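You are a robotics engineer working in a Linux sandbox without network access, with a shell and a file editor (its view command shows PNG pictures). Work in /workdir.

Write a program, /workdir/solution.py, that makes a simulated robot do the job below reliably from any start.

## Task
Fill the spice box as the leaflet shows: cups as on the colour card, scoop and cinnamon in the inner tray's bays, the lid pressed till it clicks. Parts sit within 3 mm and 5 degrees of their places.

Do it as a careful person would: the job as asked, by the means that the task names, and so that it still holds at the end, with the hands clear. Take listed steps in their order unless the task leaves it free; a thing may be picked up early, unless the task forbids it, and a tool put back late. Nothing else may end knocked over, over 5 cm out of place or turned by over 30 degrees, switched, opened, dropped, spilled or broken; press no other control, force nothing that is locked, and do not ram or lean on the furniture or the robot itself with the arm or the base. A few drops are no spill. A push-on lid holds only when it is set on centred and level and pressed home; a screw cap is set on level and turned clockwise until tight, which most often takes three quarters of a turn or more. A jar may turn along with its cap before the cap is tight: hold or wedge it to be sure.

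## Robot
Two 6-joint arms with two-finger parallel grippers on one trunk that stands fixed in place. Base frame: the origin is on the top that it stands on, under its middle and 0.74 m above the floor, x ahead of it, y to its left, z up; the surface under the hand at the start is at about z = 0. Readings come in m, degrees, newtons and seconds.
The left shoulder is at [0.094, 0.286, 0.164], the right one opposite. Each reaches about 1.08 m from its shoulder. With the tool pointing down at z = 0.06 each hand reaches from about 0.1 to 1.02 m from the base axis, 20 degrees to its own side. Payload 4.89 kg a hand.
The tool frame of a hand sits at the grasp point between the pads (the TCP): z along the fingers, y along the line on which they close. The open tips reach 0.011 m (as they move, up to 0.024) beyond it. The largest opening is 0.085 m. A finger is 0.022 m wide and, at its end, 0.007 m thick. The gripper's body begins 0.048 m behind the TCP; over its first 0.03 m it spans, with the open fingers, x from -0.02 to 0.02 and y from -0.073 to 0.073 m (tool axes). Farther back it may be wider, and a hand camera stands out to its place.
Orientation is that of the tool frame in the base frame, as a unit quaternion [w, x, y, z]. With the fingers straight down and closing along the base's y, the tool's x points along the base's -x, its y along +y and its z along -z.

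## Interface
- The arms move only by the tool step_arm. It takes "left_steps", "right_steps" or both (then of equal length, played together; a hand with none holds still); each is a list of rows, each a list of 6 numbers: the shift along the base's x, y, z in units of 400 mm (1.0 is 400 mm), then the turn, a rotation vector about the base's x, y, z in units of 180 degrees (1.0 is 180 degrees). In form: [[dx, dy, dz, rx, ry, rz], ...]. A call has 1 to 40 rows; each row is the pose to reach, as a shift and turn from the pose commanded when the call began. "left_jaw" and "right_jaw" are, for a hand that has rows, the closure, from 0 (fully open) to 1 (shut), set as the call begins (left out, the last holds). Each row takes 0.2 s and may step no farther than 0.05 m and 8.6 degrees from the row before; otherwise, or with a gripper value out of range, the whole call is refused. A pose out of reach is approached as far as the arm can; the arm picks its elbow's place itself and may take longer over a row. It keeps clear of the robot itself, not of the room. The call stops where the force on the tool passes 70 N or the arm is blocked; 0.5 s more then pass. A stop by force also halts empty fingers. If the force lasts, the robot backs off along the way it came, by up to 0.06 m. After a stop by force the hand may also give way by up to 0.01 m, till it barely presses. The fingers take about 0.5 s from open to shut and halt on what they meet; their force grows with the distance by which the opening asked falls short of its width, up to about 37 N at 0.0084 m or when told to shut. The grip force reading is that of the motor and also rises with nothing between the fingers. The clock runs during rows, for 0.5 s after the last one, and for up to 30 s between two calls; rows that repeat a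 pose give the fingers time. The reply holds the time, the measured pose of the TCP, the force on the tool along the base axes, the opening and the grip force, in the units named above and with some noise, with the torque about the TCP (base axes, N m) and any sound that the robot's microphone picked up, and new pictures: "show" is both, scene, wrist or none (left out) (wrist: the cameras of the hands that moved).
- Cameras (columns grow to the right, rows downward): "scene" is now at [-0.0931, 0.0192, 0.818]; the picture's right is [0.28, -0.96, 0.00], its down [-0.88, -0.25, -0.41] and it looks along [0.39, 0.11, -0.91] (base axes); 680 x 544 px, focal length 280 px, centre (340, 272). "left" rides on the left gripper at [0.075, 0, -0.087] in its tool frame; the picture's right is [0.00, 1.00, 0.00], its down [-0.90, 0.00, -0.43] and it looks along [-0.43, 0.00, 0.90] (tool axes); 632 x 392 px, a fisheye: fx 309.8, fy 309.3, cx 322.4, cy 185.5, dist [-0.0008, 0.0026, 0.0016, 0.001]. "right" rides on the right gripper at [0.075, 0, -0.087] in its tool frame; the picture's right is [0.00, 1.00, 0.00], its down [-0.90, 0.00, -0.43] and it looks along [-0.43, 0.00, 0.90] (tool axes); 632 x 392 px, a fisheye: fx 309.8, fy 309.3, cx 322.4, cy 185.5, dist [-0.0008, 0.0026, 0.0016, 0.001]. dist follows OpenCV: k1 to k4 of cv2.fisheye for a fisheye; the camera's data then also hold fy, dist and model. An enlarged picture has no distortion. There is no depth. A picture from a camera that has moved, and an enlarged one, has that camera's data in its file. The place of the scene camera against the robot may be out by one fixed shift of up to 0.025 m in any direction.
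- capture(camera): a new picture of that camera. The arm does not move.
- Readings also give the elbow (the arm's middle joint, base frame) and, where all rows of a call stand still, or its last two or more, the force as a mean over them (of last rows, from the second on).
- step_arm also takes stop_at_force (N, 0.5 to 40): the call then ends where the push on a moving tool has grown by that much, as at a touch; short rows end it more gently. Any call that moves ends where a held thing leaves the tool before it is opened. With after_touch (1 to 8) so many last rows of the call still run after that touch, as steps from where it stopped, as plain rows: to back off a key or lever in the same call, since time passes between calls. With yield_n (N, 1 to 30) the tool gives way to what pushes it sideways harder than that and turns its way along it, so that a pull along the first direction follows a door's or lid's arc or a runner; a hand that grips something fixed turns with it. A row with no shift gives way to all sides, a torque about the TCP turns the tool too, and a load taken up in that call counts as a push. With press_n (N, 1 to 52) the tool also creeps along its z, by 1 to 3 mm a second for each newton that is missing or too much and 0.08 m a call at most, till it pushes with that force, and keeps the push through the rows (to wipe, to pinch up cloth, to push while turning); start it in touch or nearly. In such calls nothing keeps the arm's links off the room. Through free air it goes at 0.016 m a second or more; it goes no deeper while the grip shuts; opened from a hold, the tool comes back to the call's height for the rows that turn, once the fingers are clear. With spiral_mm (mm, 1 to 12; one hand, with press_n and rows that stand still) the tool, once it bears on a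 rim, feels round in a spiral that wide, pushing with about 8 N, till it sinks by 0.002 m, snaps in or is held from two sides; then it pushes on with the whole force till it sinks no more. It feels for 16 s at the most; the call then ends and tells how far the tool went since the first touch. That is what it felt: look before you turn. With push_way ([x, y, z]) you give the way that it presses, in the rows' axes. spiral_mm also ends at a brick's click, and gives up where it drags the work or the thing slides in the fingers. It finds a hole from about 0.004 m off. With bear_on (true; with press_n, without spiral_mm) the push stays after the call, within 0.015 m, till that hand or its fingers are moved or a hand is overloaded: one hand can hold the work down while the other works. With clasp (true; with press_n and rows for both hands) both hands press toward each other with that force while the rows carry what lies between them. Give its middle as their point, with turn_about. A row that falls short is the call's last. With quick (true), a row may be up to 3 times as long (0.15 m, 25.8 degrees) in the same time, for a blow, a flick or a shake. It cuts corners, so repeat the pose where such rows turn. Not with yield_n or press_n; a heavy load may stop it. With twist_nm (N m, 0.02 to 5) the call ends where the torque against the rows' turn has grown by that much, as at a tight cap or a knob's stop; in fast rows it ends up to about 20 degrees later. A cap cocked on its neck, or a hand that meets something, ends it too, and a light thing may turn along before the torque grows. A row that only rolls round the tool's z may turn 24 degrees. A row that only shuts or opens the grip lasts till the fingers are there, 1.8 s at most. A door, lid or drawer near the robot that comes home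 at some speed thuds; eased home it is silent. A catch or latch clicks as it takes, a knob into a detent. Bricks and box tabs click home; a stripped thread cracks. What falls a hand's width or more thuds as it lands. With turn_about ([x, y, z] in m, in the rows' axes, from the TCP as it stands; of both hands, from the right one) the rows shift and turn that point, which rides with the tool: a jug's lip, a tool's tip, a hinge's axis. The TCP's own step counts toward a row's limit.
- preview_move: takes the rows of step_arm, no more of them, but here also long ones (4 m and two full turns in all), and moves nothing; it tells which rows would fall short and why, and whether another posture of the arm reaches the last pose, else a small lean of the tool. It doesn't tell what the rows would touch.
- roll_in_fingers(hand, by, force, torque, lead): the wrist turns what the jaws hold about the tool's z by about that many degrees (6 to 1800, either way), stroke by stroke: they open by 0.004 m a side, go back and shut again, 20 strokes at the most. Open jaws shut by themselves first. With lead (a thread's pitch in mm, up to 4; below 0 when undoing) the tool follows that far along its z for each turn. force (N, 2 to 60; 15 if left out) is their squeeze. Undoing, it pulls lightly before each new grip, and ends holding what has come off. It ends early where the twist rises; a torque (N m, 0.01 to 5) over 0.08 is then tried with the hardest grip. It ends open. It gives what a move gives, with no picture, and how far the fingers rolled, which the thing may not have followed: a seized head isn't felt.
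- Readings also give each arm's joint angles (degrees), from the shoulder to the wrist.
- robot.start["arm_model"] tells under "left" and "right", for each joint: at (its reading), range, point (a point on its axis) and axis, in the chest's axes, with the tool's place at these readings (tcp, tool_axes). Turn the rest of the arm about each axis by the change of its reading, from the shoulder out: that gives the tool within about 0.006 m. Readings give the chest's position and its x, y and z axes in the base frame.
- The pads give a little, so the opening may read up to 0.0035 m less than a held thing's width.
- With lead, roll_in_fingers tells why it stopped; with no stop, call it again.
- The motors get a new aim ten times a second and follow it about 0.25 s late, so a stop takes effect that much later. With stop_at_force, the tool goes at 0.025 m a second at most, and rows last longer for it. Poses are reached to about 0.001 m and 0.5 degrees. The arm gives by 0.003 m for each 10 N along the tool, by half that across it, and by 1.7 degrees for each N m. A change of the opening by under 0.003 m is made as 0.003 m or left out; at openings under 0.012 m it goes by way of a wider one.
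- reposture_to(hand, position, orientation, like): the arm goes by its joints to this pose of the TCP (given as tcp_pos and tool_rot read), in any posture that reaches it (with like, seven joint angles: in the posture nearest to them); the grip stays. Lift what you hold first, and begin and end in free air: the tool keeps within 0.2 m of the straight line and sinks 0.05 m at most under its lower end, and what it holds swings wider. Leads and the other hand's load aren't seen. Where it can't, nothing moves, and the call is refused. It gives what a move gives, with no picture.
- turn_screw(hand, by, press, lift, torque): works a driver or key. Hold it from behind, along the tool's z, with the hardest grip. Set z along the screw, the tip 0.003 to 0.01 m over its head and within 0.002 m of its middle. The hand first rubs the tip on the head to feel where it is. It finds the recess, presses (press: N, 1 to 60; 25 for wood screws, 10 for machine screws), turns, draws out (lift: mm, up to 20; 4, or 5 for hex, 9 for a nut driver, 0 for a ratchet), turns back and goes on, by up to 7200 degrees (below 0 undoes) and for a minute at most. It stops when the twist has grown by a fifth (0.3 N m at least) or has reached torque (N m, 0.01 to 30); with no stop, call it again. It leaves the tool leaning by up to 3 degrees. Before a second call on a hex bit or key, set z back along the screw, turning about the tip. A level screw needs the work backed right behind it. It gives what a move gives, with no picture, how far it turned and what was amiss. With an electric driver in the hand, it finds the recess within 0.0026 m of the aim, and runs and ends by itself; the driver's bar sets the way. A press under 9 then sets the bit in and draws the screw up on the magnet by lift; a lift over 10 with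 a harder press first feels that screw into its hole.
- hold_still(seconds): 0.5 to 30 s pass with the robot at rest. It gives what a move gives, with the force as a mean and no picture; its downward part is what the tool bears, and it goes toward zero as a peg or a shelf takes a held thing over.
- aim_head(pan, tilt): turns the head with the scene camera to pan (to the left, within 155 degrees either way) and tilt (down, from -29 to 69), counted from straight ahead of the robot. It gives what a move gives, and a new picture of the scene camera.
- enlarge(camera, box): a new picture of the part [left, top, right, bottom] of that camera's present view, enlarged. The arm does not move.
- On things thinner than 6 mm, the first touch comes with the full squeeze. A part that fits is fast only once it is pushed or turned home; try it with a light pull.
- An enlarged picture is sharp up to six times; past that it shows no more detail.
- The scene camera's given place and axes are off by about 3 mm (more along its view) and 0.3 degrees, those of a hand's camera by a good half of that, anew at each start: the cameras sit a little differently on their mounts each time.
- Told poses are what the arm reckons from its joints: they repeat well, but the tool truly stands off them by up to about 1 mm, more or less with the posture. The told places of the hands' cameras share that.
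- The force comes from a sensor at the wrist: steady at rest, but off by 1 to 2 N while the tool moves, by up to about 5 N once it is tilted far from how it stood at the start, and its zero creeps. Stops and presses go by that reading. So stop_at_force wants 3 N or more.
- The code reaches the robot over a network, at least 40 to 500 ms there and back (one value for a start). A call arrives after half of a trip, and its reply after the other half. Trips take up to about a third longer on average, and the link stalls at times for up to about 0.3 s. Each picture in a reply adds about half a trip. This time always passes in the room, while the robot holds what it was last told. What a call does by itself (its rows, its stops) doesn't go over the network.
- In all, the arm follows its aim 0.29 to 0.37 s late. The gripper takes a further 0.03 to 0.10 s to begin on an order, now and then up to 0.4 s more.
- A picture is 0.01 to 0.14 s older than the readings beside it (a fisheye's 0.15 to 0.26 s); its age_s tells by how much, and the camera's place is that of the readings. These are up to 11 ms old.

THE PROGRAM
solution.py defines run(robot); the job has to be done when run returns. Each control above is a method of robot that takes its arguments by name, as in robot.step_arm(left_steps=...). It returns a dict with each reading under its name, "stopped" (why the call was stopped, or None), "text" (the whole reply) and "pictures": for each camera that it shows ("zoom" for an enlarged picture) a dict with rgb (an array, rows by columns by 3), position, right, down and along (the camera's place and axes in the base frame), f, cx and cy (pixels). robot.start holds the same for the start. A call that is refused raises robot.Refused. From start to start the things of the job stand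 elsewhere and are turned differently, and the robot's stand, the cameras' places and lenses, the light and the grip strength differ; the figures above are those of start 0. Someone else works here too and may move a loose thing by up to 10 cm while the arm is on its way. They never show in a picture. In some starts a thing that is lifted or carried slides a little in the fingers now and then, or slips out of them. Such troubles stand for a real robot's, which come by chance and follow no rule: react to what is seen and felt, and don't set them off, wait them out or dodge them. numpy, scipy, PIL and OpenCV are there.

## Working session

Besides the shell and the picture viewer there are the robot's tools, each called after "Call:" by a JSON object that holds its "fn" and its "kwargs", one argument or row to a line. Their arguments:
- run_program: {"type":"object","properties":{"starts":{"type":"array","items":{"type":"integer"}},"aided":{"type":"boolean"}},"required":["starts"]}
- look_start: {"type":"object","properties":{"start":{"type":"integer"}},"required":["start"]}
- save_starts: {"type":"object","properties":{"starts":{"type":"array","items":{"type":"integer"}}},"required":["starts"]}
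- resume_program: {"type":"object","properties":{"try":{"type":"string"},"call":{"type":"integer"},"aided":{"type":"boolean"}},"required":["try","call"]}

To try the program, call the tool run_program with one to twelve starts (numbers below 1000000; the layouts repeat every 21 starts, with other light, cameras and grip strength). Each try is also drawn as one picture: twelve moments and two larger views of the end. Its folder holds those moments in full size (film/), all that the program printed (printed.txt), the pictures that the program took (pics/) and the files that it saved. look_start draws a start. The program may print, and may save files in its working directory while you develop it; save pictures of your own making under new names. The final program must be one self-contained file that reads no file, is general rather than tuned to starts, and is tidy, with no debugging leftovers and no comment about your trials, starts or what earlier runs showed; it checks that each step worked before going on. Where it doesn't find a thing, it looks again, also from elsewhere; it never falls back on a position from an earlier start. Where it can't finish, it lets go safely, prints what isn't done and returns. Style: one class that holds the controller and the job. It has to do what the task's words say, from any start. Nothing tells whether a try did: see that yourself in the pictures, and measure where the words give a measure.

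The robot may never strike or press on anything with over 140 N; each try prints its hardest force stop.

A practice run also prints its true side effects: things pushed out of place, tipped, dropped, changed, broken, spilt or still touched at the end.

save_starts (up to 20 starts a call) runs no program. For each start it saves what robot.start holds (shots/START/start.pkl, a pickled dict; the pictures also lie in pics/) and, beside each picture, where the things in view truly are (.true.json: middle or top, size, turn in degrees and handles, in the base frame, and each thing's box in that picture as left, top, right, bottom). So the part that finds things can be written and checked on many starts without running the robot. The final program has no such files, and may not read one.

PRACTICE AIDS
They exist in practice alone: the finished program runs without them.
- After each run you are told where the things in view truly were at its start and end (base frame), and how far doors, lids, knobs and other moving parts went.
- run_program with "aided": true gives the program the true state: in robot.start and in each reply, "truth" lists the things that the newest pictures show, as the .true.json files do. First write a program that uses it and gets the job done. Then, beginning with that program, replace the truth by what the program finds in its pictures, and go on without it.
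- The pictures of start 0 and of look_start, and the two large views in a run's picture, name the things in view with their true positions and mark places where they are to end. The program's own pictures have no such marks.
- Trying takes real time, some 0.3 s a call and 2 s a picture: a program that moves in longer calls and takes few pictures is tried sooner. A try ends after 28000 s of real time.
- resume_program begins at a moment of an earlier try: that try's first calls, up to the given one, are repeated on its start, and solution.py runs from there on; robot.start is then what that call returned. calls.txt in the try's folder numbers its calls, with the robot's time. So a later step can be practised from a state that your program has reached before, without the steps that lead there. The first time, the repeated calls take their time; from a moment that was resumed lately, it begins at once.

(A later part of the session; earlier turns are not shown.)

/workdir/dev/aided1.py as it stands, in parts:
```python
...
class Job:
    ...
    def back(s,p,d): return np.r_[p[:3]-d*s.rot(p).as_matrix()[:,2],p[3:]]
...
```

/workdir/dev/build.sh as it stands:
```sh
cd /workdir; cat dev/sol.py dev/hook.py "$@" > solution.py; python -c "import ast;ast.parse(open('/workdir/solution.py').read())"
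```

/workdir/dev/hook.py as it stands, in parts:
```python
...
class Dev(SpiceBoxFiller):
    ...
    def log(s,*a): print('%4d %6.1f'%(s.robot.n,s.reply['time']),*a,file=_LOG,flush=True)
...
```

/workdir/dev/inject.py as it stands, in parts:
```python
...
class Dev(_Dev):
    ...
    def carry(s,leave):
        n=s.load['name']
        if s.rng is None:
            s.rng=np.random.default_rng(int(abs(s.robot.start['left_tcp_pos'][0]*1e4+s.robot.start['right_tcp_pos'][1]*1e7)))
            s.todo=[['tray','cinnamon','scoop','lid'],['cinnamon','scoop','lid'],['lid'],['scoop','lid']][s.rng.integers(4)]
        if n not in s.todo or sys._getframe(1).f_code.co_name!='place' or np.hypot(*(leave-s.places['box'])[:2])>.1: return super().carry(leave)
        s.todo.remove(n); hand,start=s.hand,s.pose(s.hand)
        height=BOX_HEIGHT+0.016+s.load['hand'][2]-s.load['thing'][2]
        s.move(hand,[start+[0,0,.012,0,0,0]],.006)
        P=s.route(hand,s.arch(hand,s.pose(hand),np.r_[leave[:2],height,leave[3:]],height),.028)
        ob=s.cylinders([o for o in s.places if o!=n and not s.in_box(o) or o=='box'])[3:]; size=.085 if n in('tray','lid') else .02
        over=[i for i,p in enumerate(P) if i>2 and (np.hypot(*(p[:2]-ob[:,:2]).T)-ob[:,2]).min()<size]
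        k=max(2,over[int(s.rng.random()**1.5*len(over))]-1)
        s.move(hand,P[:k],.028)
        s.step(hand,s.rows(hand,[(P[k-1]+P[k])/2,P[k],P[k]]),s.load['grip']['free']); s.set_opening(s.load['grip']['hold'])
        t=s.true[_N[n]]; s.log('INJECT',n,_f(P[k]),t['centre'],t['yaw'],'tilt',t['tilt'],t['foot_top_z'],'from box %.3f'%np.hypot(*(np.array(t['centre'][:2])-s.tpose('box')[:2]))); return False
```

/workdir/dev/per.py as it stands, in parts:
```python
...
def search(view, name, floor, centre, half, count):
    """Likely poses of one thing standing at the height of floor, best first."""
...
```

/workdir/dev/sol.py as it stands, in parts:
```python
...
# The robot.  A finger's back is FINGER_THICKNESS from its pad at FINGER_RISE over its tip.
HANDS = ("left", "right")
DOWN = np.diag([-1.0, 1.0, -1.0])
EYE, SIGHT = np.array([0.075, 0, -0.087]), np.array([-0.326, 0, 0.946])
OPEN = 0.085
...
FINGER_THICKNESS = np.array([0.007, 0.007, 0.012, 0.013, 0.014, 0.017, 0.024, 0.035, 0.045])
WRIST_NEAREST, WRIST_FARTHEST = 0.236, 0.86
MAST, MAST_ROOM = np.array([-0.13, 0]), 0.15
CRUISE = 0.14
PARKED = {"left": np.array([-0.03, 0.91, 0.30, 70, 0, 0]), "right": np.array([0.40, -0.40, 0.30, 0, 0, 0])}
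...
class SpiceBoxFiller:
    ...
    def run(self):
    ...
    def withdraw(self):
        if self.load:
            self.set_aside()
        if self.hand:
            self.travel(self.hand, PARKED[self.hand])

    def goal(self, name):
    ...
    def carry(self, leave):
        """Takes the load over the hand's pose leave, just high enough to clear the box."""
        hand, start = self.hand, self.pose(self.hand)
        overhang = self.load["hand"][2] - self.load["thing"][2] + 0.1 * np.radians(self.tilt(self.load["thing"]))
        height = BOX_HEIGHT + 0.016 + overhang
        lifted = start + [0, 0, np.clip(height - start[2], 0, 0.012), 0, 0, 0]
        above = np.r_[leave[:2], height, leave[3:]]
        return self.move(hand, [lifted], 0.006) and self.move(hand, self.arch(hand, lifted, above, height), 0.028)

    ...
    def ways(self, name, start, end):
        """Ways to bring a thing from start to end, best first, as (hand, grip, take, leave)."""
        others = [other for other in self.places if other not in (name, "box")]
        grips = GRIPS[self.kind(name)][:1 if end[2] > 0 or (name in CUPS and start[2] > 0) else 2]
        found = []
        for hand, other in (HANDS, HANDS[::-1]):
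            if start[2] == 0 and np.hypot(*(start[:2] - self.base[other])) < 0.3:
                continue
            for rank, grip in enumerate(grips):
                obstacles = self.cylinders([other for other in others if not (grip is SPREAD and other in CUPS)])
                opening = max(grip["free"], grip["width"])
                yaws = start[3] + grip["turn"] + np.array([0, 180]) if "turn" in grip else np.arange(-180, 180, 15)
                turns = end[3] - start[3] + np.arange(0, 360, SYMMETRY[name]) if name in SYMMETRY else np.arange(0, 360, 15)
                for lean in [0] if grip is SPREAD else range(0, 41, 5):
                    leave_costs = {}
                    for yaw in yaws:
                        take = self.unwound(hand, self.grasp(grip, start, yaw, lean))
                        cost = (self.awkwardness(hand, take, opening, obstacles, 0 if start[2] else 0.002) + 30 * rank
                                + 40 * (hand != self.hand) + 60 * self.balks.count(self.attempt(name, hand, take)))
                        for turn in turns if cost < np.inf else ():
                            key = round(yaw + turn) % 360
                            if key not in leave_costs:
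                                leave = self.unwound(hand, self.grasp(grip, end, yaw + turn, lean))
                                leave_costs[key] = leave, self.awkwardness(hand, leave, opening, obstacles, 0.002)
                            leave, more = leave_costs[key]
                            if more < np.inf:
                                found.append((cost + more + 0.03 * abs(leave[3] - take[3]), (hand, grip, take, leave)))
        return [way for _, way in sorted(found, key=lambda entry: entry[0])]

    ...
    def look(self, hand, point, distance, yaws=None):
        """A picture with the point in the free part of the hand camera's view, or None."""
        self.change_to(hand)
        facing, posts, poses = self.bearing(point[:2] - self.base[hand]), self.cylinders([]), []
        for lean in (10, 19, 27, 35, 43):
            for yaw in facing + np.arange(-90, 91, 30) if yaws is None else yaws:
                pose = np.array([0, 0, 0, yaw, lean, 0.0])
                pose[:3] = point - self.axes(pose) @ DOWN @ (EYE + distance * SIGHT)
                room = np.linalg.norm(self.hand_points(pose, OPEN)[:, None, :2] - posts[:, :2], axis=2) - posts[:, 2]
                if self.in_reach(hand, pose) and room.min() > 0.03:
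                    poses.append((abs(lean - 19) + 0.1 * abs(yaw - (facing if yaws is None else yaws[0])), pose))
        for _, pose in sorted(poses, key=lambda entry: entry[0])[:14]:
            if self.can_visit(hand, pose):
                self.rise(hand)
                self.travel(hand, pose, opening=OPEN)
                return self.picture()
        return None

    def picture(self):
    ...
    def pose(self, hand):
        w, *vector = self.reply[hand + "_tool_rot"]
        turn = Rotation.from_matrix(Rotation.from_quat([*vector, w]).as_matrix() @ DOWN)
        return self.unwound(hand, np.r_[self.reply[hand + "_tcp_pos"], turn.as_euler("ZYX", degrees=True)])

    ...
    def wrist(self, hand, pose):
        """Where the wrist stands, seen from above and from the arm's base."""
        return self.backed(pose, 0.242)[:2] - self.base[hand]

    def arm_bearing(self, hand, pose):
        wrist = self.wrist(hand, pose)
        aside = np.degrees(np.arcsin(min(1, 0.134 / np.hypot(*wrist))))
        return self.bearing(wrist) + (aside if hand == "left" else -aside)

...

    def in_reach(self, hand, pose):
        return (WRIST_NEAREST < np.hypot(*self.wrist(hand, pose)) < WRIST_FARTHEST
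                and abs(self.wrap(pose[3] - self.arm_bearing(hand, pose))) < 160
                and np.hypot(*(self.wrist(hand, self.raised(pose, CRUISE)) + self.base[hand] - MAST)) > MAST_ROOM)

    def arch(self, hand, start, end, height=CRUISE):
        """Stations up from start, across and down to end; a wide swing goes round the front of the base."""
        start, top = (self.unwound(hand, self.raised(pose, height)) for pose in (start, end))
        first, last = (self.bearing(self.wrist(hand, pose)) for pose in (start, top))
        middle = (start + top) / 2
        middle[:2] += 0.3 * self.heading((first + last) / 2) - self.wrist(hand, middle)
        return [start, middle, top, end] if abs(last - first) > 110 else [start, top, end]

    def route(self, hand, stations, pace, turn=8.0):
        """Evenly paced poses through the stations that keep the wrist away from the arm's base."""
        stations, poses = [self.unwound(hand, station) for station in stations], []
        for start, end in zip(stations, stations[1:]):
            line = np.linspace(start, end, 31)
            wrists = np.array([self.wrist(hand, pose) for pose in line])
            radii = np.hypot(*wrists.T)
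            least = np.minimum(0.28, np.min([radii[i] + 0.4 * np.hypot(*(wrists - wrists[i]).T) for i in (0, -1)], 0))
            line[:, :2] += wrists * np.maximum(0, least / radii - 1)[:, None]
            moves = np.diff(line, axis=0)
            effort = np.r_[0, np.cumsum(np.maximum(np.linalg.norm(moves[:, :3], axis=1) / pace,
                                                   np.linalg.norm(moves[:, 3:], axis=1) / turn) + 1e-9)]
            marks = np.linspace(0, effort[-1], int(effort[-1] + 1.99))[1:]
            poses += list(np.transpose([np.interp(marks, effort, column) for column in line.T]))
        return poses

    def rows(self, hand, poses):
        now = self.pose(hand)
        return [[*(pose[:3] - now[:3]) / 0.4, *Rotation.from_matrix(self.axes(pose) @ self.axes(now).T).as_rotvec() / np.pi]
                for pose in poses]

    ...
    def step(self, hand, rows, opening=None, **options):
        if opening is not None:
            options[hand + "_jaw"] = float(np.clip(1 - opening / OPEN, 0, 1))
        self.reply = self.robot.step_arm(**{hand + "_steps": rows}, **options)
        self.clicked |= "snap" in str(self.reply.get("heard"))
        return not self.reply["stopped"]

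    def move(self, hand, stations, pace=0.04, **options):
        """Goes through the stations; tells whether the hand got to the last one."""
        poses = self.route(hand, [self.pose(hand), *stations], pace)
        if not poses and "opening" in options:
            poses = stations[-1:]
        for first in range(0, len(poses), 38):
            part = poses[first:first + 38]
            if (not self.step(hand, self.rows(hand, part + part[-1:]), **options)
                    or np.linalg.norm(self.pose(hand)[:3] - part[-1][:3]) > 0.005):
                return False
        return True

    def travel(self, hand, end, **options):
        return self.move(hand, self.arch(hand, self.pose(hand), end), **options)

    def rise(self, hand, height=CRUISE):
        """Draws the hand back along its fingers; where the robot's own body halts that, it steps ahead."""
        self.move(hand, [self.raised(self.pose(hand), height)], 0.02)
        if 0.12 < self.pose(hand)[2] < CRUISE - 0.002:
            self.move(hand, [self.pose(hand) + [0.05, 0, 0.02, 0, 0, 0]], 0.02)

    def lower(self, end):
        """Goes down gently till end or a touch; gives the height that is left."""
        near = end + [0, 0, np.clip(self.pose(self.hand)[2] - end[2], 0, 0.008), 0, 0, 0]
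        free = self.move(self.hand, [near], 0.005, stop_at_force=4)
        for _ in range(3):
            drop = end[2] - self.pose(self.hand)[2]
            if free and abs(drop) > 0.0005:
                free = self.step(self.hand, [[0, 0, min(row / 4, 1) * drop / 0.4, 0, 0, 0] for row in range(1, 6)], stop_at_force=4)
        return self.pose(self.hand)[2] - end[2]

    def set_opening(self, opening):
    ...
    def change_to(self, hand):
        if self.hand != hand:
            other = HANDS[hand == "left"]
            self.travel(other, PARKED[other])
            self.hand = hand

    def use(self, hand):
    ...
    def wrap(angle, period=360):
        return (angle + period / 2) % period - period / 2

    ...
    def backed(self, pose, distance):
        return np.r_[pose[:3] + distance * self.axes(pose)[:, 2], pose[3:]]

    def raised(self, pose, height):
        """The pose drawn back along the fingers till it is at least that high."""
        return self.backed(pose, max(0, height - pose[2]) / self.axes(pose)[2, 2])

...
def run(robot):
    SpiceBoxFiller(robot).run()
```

```bash
cd /workdir; grep -h -E "fallen|LOCATED" runs/025_*/log.txt | grep -v "LOCATED box" | cut -c13-200 | awk '/fallen/{a=$0; if(/NOT/) print; next} /askew/{print a; print}' | cut -c1-135 | head -80
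```

```text
  fallen lid views #31 144 q 0.84 [0.2985 -0.0434 0.0410 1 8] q 0.28 [0.3045 -0.0531 0.0629 -0 2] found
  LOCATED lid [0.2985 -0.0434 0.0410 1 8] roll 24 askew true ([0.302, -0.051, 0.058], -90.0, 24)
  fallen cinnamon views #46 54 q 0.90 [0.3668 -0.2447 0.0178 15 -1] q 0.17 [0.2010 -0.2157 0.0043 29 -1] found
  LOCATED cinnamon [0.3668 -0.2447 0.0178 15 -1] roll -0 askew true ([0.367, -0.245, 0.025], -165.0, 0)
  fallen tray views #68 144 q 0.88 [0.2415 0.0445 0.0744 10 -0] q 0.38 [0.2263 0.1272 0.0742 10 -0] found
  LOCATED tray [0.2415 0.0445 0.0744 10 -0] roll -0 askew true ([0.242, 0.045, 0.088], 10.0, 0)
  fallen scoop views #80 54 q 0.87 [0.3413 -0.2378 0.0193 53 -4] q 0.54 [0.3157 -0.2759 0.0146 239 7] found
  LOCATED scoop [0.3413 -0.2378 0.0193 53 -4] roll 0 askew true ([0.342, -0.238, 0.023], 51.0, 0)
  fallen scoop views #85 54 q 0.89 [0.3410 -0.2381 0.0176 54 -1] q 0.55 [0.3135 -0.2770 0.0176 236 -2] found
  LOCATED scoop [0.3410 -0.2381 0.0176 54 -1] roll 0 askew true ([0.341, -0.238, 0.023], 52.0, 0)
  fallen lid views #101 108 q 0.90 [0.3317 -0.2040 0.0107 1 -3] q 0.32 [0.2339 -0.0739 -0.0030 1 -4] found
  LOCATED lid [0.3317 -0.2040 0.0107 1 -3] roll 6 askew true ([0.33, -0.206, 0.03], -85.0, 6)
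  fallen tray views #130 63 q 0.98 [0.2817 -0.1491 0.0113 54 5] q 0.33 [0.2787 -0.1468 0.0319 53 3] found
  LOCATED tray [0.2817 -0.1491 0.0113 54 5] roll -5 askew true ([0.281, -0.147, 0.024], 54.0, 7)
  fallen lid views #32 126 q 0.65 [0.3950 0.0140 0.0447 -0 23] q 0.33 [0.1482 -0.1243 -0.0027 -1 0] found
  LOCATED lid [0.3950 0.0140 0.0447 -0 23] roll 13 askew true ([0.404, 0.007, 0.062], -92.0, 27)
  fallen lid views #35 0 NOT FOUND
  fallen cinnamon views #52 54 q 0.80 [0.1774 -0.1722 0.0088 165 7] q 0.42 [0.1718 -0.1703 0.0235 163 -16] found
  LOCATED cinnamon [0.1774 -0.1722 0.0088 165 7] roll -0 askew true ([0.177, -0.171, 0.013], -15.0, 116)
  fallen scoop views #77 216 q 0.37 [0.1852 -0.1150 0.0103 250 9] q 0.32 [0.3452 -0.3326 0.0281 200 5] NOT FOUND
  fallen lid views #32 126 q 0.70 [0.3106 0.0334 0.0428 0 20] q 0.37 [0.1840 -0.1291 -0.0001 -1 -11] found
  LOCATED lid [0.3106 0.0334 0.0428 0 20] roll 17 askew true ([0.316, 0.029, 0.059], -95.0, 25)
  fallen lid views #30 153 q 0.74 [0.3281 -0.0045 0.0445 -4 14] q 0.32 [0.2874 0.1072 0.0498 -0 9] found
  LOCATED lid [0.3281 -0.0045 0.0445 -4 14] roll 24 askew true ([0.333, -0.013, 0.062], -93.0, 28)
  fallen cinnamon views #44 54 q 0.67 [0.1860 -0.1189 0.0112 93 -3] q 0.25 [0.1328 -0.1167 0.0713 96 9] found
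  LOCATED cinnamon [0.1860 -0.1189 0.0112 93 -3] roll 0 askew true ([0.186, -0.12, 0.016], -87.0, 29)
  fallen tray views #59 162 q 0.95 [0.2355 0.3279 0.0383 96 -0] q 0.35 [0.3193 0.3372 0.0395 96 0] found
  LOCATED tray [0.2355 0.3279 0.0383 96 -0] roll -1 askew true ([0.237, 0.327, 0.052], -84.0, 0)
  fallen scoop views #81 216 q 0.93 [0.1564 -0.1220 0.0093 62 -0] q 0.60 [0.1258 -0.1287 0.0107 144 -3] found
  LOCATED scoop [0.1564 -0.1220 0.0093 62 -0] roll 0 askew true ([0.157, -0.122, 0.015], 61.0, 0)
  fallen lid views #100 72 q 0.85 [0.1777 0.0497 0.0469 2 -22] q 0.33 [0.2881 0.1103 0.0513 -0 1] found
  LOCATED lid [0.1777 0.0497 0.0469 2 -22] roll 11 askew true ([0.171, 0.045, 0.065], -83.0, 24)
  fallen cinnamon views #115 54 q 0.81 [0.2146 -0.0890 0.0086 66 -6] q 0.29 [0.2130 -0.0882 0.0245 61 34] found
  LOCATED cinnamon [0.2146 -0.0890 0.0086 66 -6] roll 0 askew true ([0.215, -0.09, 0.014], -114.0, 119)
  fallen lid views #30 135 q 0.73 [0.3546 -0.0394 0.0414 4 9] q 0.35 [0.3532 -0.0386 0.0328 2 5] found
  LOCATED lid [0.3546 -0.0394 0.0414 4 9] roll 22 askew true ([0.357, -0.047, 0.059], -96.0, 25)
  fallen lid views #34 126 q 0.90 [0.3534 -0.3613 0.0070 -1 5] q 0.30 [0.1981 -0.1458 0.0037 -1 -3] found
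  LOCATED lid [0.3534 -0.3613 0.0070 -1 5] roll -0 askew true ([0.355, -0.361, 0.027], -99.0, 4)
  fallen lid views #37 0 NOT FOUND
  fallen cinnamon views #54 54 q 0.78 [0.2217 -0.1916 0.0100 87 1] q 0.21 [0.2320 -0.0949 0.0596 163 47] found
  LOCATED cinnamon [0.2217 -0.1916 0.0100 87 1] roll -0 askew true ([0.224, -0.19, 0.015], -94.0, 118)
  fallen tray views #70 162 q 0.81 [0.2668 0.0379 0.0745 175 -1] q 0.31 [0.2597 -0.0459 0.0732 175 -1] found
  LOCATED tray [0.2668 0.0379 0.0745 175 -1] roll -1 askew true ([0.267, 0.039, 0.088], 175.0, 0)
  fallen cinnamon views #100 54 q 0.77 [0.2574 -0.1269 0.0074 14 3] q 0.25 [0.2704 -0.1300 0.0602 12 -14] found
  LOCATED cinnamon [0.2574 -0.1269 0.0074 14 3] roll -0 askew true ([0.258, -0.125, 0.014], 14.0, 109)
  fallen tray views #116 135 q 0.85 [0.2927 0.0361 0.0749 40 -0] q 0.30 [0.2888 0.0340 0.0628 41 17] found
  LOCATED tray [0.2927 0.0361 0.0749 40 -0] roll 0 askew true ([0.293, 0.037, 0.088], -140.0, 0)
  fallen scoop views #127 216 q 0.48 [0.2220 -0.2645 0.0004 257 -4] q 0.28 [0.2239 -0.2149 0.0017 99 -9] NOT FOUND
  fallen lid views #30 90 q 0.70 [0.3106 -0.1616 0.0430 2 13] q 0.32 [0.3066 -0.1608 0.0336 -2 19] found
  LOCATED lid [0.3106 -0.1616 0.0430 2 13] roll 21 askew true ([0.315, -0.17, 0.059], -91.0, 25)
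  fallen cinnamon views #41 0 NOT FOUND
  fallen scoop views #61 0 NOT FOUND
  fallen lid views #76 81 q 0.78 [0.2570 -0.0198 0.0713 0 -4] q 0.38 [0.2554 -0.0178 0.0626 -2 -0] found
  LOCATED lid [0.2570 -0.0198 0.0713 0 -4] roll 6 askew true ([0.255, -0.022, 0.09], -98.0, 8)
  fallen tray views #104 135 q 0.85 [0.1409 0.0469 0.0521 84 8] q 0.34 [0.1420 0.0448 0.0387 84 7] found
  LOCATED tray [0.1409 0.0469 0.0521 84 8] roll -23 askew true ([0.136, 0.05, 0.064], 84.0, 25)
  fallen scoop views #120 54 q 0.90 [0.1469 -0.0662 0.0118 4 -4] q 0.17 [0.1297 -0.1506 0.0839 309 -51] found
  LOCATED scoop [0.1469 -0.0662 0.0118 4 -4] roll 0 askew true ([0.147, -0.066, 0.016], 3.0, 7)
```

```bash
cd /workdir; sed -n '/ 180  250.3/,/ 187 /p' runs/025_start6/log.txt | cut -c1-260; python - <<'E'
import re,glob,numpy as np
out=[]
for f in sorted(glob.glob('/workdir/runs/02[0-4]_*/log.txt')):
    for l in open(f):
        m=re.search(r'PICK (\w+) (\w+) w \S+ \[(.*?)\]',l)
        if m:
            n,h,p=m.groups(); p=np.array([float(x) for x in p.split()])
            if h=='left' and p[1]<-.15 or h=='right' and p[1]>.2: out.append((round(np.hypot(p[0]-.4,p[1]+.4),2),h,n,p.round(2).tolist(),f[14:-8]))
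for o in sorted(out)[:14]: print(*o)
print([o for o in out if o[1]=='right'])
E
```

```text
 180  250.3 PICK cinnamon left w 0.072 [0.4822 -0.3821 0.0243 103 15]
 181  272.4   SHORT [0.4801 -0.3730 0.0593 103 15] [0.4165 -0.3393 0.1534 83 16]
 181  272.4   picked False w 0.0852 dz 129.1
 181  272.4 LOCATE cinnamon
 182  272.4   preview left hand would fall short: row 3, 4, 5, 6, 7, 8 (row 3: the arm would meet the other arm; short by 0.001 m and 7.0 degrees; no cl
 184  272.4   STOP stopped in row 8 (right hand): the force on the tool passed its limit at 82 [0.4659, -0.2922, 0.1894] [-1.2, -0.1, -0.9] 0.0852
 186  277.3   fallen cinnamon views #41 0 NOT FOUND
 187  286.3   SHORT [-0.0300 0.9100 0.3000 70 0] [-0.0366 0.9067 0.2946 71 -5]
0.05 left tray [0.39, -0.44, 0.04, -210.0, 25.0] 022_start39
0.11 left cinnamon [0.37, -0.29, 0.02, -173.0, 5.0] 023_start45
0.11 left cinnamon [0.37, -0.29, 0.02, -173.0, 5.0] 024_start45
0.11 left cinnamon [0.38, -0.29, 0.02, -174.0, 5.0] 022_start24
0.11 left scoop [0.43, -0.3, 0.03, 30.0, 5.0] 022_start38
0.15 left tray [0.46, -0.26, 0.04, -75.0, 0.0] 023_start49
0.15 left tray [0.46, -0.26, 0.04, -75.0, 0.0] 024_start49
0.16 left cinnamon [0.4, -0.24, 0.02, -106.0, 0.0] 022_start23
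0.16 left cinnamon [0.4, -0.24, 0.02, -106.0, 0.0] 023_start44
0.16 left cinnamon [0.54, -0.32, 0.02, 76.0, 10.0] 024_start59
0.16 left cinnamon [0.54, -0.31, 0.02, 77.0, 10.0] 022_start38
0.16 left tray [0.46, -0.26, 0.04, -75.0, 0.0] 020_start7
0.18 left cinnamon [0.52, -0.26, 0.02, -113.0, 0.0] 023_start25
0.18 left cinnamon [0.52, -0.26, 0.02, -113.0, 0.0] 024_start25
[(np.float64(0.74), 'right', 'cumin', [0.36, 0.34, 0.05, 90.0, 0.0], '020_start1'), (np.float64(0.76), 'right', 'coriander', [0.42, 0.36, 0.05, 60.0, 0.0], '020_start1'), (np.float64(0.74), 'right', 'cumin', [0.38, 0.34, 0.05, 90.0, 0.0], '022_start1'), (np.float64(0.7), 'right', 'coriander', [0.42, 0.3, 0.05, 60.0, 0.0], '022_start1')]
```

```bash
cd /workdir; grep -v "fit #" runs/025_start4/log.txt | sed -n '/INJECT lid/,/INJECT cinn/p' | cut -c1-200 | grep -v preview | head -50; grep -c preview runs/025_start2/log.txt; tail -3 runs/025_start2/calls.txt
```

```text
  94  119.8 INJECT lid/box T25 z59
 112  119.8 PICK lid left w 0.028 [0.3581 -0.0557 0.0857 -200 4]
 120  159.4   picked True w 0.028 dz 0.1
 120  159.4   to [0.3559 -0.4376 0.0471 -210 20] spot
 122  165.1   SHORT [0.3558 -0.4378 0.1763 156 20] [0.3528 -0.3622 0.1712 -204 17]
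 122  165.1 SET ASIDE
 123  165.1   STOP stopped in row 26 (left hand): the force on the tool changed by as much as  [0.3532, -0.3641, 0.0585] [-0.5, 0.0, -1.8] 0.028
 123  171.1   let go [0.3532 -0.3641 0.0585 -204 17] F [-0.5, 0.0, -1.8] w 0.028
 125  175.1   PLACE FAILED
 125  175.1 LOCATE lid
 136  183.4   fallen lid views #34 126 q 0.90 [0.3534 -0.3613 0.0070 -1 5] q 0.30 [0.1981 -0.1458 0.0037 -1 -3] found
 136  183.4   LOCATED lid [0.3534 -0.3613 0.0070 -1 5] roll -0 askew true ([0.355, -0.361, 0.027], -99.0, 4)
 144  183.4 PICK lid left w 0.028 [0.3524 -0.3612 0.0543 -180 15]
 152  207.6   picked True w 0.0276 dz 0.0
 152  207.6   to [0.3559 -0.4376 0.0471 -210 20] spot
 154  211.4   SHORT [0.3560 -0.4372 0.1451 150 20] [0.3407 -0.3896 0.1449 -195 17]
 154  211.4 SET ASIDE
 155  211.4   STOP stopped in row 21 (left hand): the force on the tool changed by as much as  [0.3418, -0.3896, 0.054] [0.8, -1.1, 0.7] 0.0276
 155  216.4   let go [0.3418 -0.3896 0.0540 -195 17] F [0.8, -1.1, 0.7] w 0.0276
 157  220.4   PLACE FAILED
 157  220.4 LOCATE lid
 161  224.6   fallen lid views #37 0 NOT FOUND
 167  236.5   LOCATED lid [0.3444 -0.3887 0.0000 0 0] roll 0  true ([0.344, -0.39, 0.027], -109.0, 4)
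 171  240.6 LOCATE box
 176  246.4   LOCATED box [0.2984 0.1023 0.0000 0 0] roll 0  true ([0.298, 0.1, 0.037], -90.0, 0)
 192  265.8 calib right [ 3.2 -0.8 -2.2] [0.02 0.1  0.01] err(0.1 -0.5 0.0)
 194  265.8 PICK cinnamon right w 0.072 [0.5173 -0.2588 0.0220 67 0]
 202  280.3   picked True w 0.0721 dz -0.1
 207  291.7 SET ASIDE
 207  291.7   let go [0.2421 -0.1594 0.1114 66 0] F [-0.2, 0.0, -0.3] w 0.0626
 209  295.1 LOCATE cinnamon
 225  310.0   fallen cinnamon views #54 54 q 0.78 [0.2217 -0.1916 0.0100 87 1] q 0.21 [0.2320 -0.0949 0.0596 163 47] found
 225  310.0   LOCATED cinnamon [0.2217 -0.1916 0.0100 87 1] roll -0 askew true ([0.224, -0.19, 0.015], -94.0, 118)
 225  310.0 INJECT cinn/tray T118 z15
1
92 102.5 s hold_still
93 102.5 s capture
94 125.8 s step_arm
```

```bash
cd /workdir; python - <<'E'
s=open('dev/sol.py').read()
def rep(a,b,n=1):
    global s
    assert s.count(a)==n,(a,s.count(a)); s=s.replace(a,b)
old=s[s.index("    def in_reach(self, hand, pose):"):s.index("    def arch(self")]
rep(old,'''    def in_reach(self, hand, pose):
        """Whether the pose suits the joints and keeps clear of the head's mast and of the other, parked hand."""
        wrist, parked = self.backed(self.raised(pose, CRUISE), WRIST)[:2], PARKED[OTHER[hand]][:2]
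        return (WRIST_NEAREST < np.hypot(*self.wrist(hand, pose)) < WRIST_FARTHEST
                and abs(self.wrap(pose[3] - self.arm_bearing(hand, pose))) < 160
                and np.hypot(*(wrist - MAST)) > 0.15
                and min(np.hypot(*(wrist - parked)), np.hypot(*(pose[:2] - parked))) > 0.25)

''')
rep('''WRIST_NEAREST, WRIST_FARTHEST = 0.236, 0.86
MAST, MAST_ROOM = np.array([-0.13, 0]), 0.15
''','''WRIST, WRIST_NEAREST, WRIST_FARTHEST = 0.242, 0.236, 0.86
MAST = np.array([-0.13, 0])
''')
rep('self.backed(pose, 0.242)','self.backed(pose, WRIST)')
rep('''HANDS = ("left", "right")
''','''HANDS = ("left", "right")
OTHER = {"left": "right", "right": "left"}
''')
rep('''        for hand, other in (HANDS, HANDS[::-1]):
            if start[2] == 0 and np.hypot(*(start[:2] - self.base[other])) < 0.3:
                continue
''','''        for hand in HANDS:
            if any(pose[2] == 0 and np.hypot(*(pose[:2] - self.base[OTHER[hand]])) < 0.3 for pose in (start, end)):
                continue
''')
rep('''            moves = np.diff(line, axis=0)
            effort = np.r_[0, np.cumsum(np.maximum(np.linalg.norm(moves[:, :3], axis=1) / pace,
                                                   np.linalg.norm(moves[:, 3:], axis=1) / turn) + 1e-9)]
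''','''            turns = Rotation.from_euler("ZYX", line[:, 3:], degrees=True)
            efforts = np.maximum(np.linalg.norm(np.diff(line[:, :3], axis=0), axis=1) / pace,
                                 np.degrees((turns[1:] * turns[:-1].inv()).magnitude()) / turn)
            effort = np.r_[0, np.cumsum(efforts + 1e-9)]
''')
old=s[s.index("    def move(self, hand, stations"):s.index("    def rise(self")]
rep(old,'''    def move(self, hand, stations, pace=0.04, **options):
        """Goes through the stations; tells whether the hand got to the last one."""
        poses = self.route(hand, [self.pose(hand), *stations], pace)
        if not poses and "opening" in options:
            poses = stations[-1:]
        for first in range(0, len(poses), 38):
            part = poses[max(first - 1, 0):first + 38]
            if not self.step(hand, self.rows(hand, part + part[-1:]), **options):
                return False
            miss = self.pose(hand) - part[-1]
            if np.linalg.norm(miss[:3]) > 0.005 or np.abs(self.wrap(miss[3:])).max() > 5:
                return False
        return True

    def travel(self, hand, end, height=CRUISE, **options):
        """Goes to end in an arch; a hand that the robot's own body halts on the way turns back."""
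        stations = self.arch(hand, self.pose(hand), end, height)
        arrived = self.move(hand, stations, **options)
        if not arrived and not self.reply["stopped"]:
            self.move(hand, self.arch(hand, self.pose(hand), stations[0], height), **options)
        return arrived

    def park(self, hand):
        """Takes an arm out of the way, if need be by way of the open table; tells whether it got there."""
        for end in (PARKED[hand], np.array([0.4, self.base[hand][1] / 2, 0.3, 0, 0, 0]), PARKED[hand]):
            self.move(hand, self.arch(hand, self.pose(hand), end))
            if np.linalg.norm((self.pose(hand) - PARKED[hand])[:3]) < 0.05:
                return True
        return False

''')
rep('''            other = HANDS[hand == "left"]
            self.travel(other, PARKED[other])
            self.hand = hand
''','''            if not self.park(OTHER[hand]):
                raise RuntimeError(f"the {OTHER[hand]} arm cannot get out of the way")
            self.hand = hand
''')
rep("            self.travel(self.hand, PARKED[self.hand])\n","            self.park(self.hand)\n")
rep("and self.move(hand, self.arch(hand, lifted, above, height), 0.028)","and self.travel(hand, above, height, pace=0.028)")
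rep('''                self.rise(hand)
                self.travel(hand, pose, opening=OPEN)
                return self.picture()
''','''                self.rise(hand)
                if self.travel(hand, pose, opening=OPEN):
                    return self.picture()
''')
open('dev/sol.py','w').write(s)
s=open('dev/inject.py').read()
s=s.replace("        s.move(hand,P[:k],.028)\n","        if not s.move(hand,P[:k],.028): return False\n")
open('dev/inject.py','w').write(s)
E
sh dev/build.sh dev/inject.py
```

```text
(no output)
```

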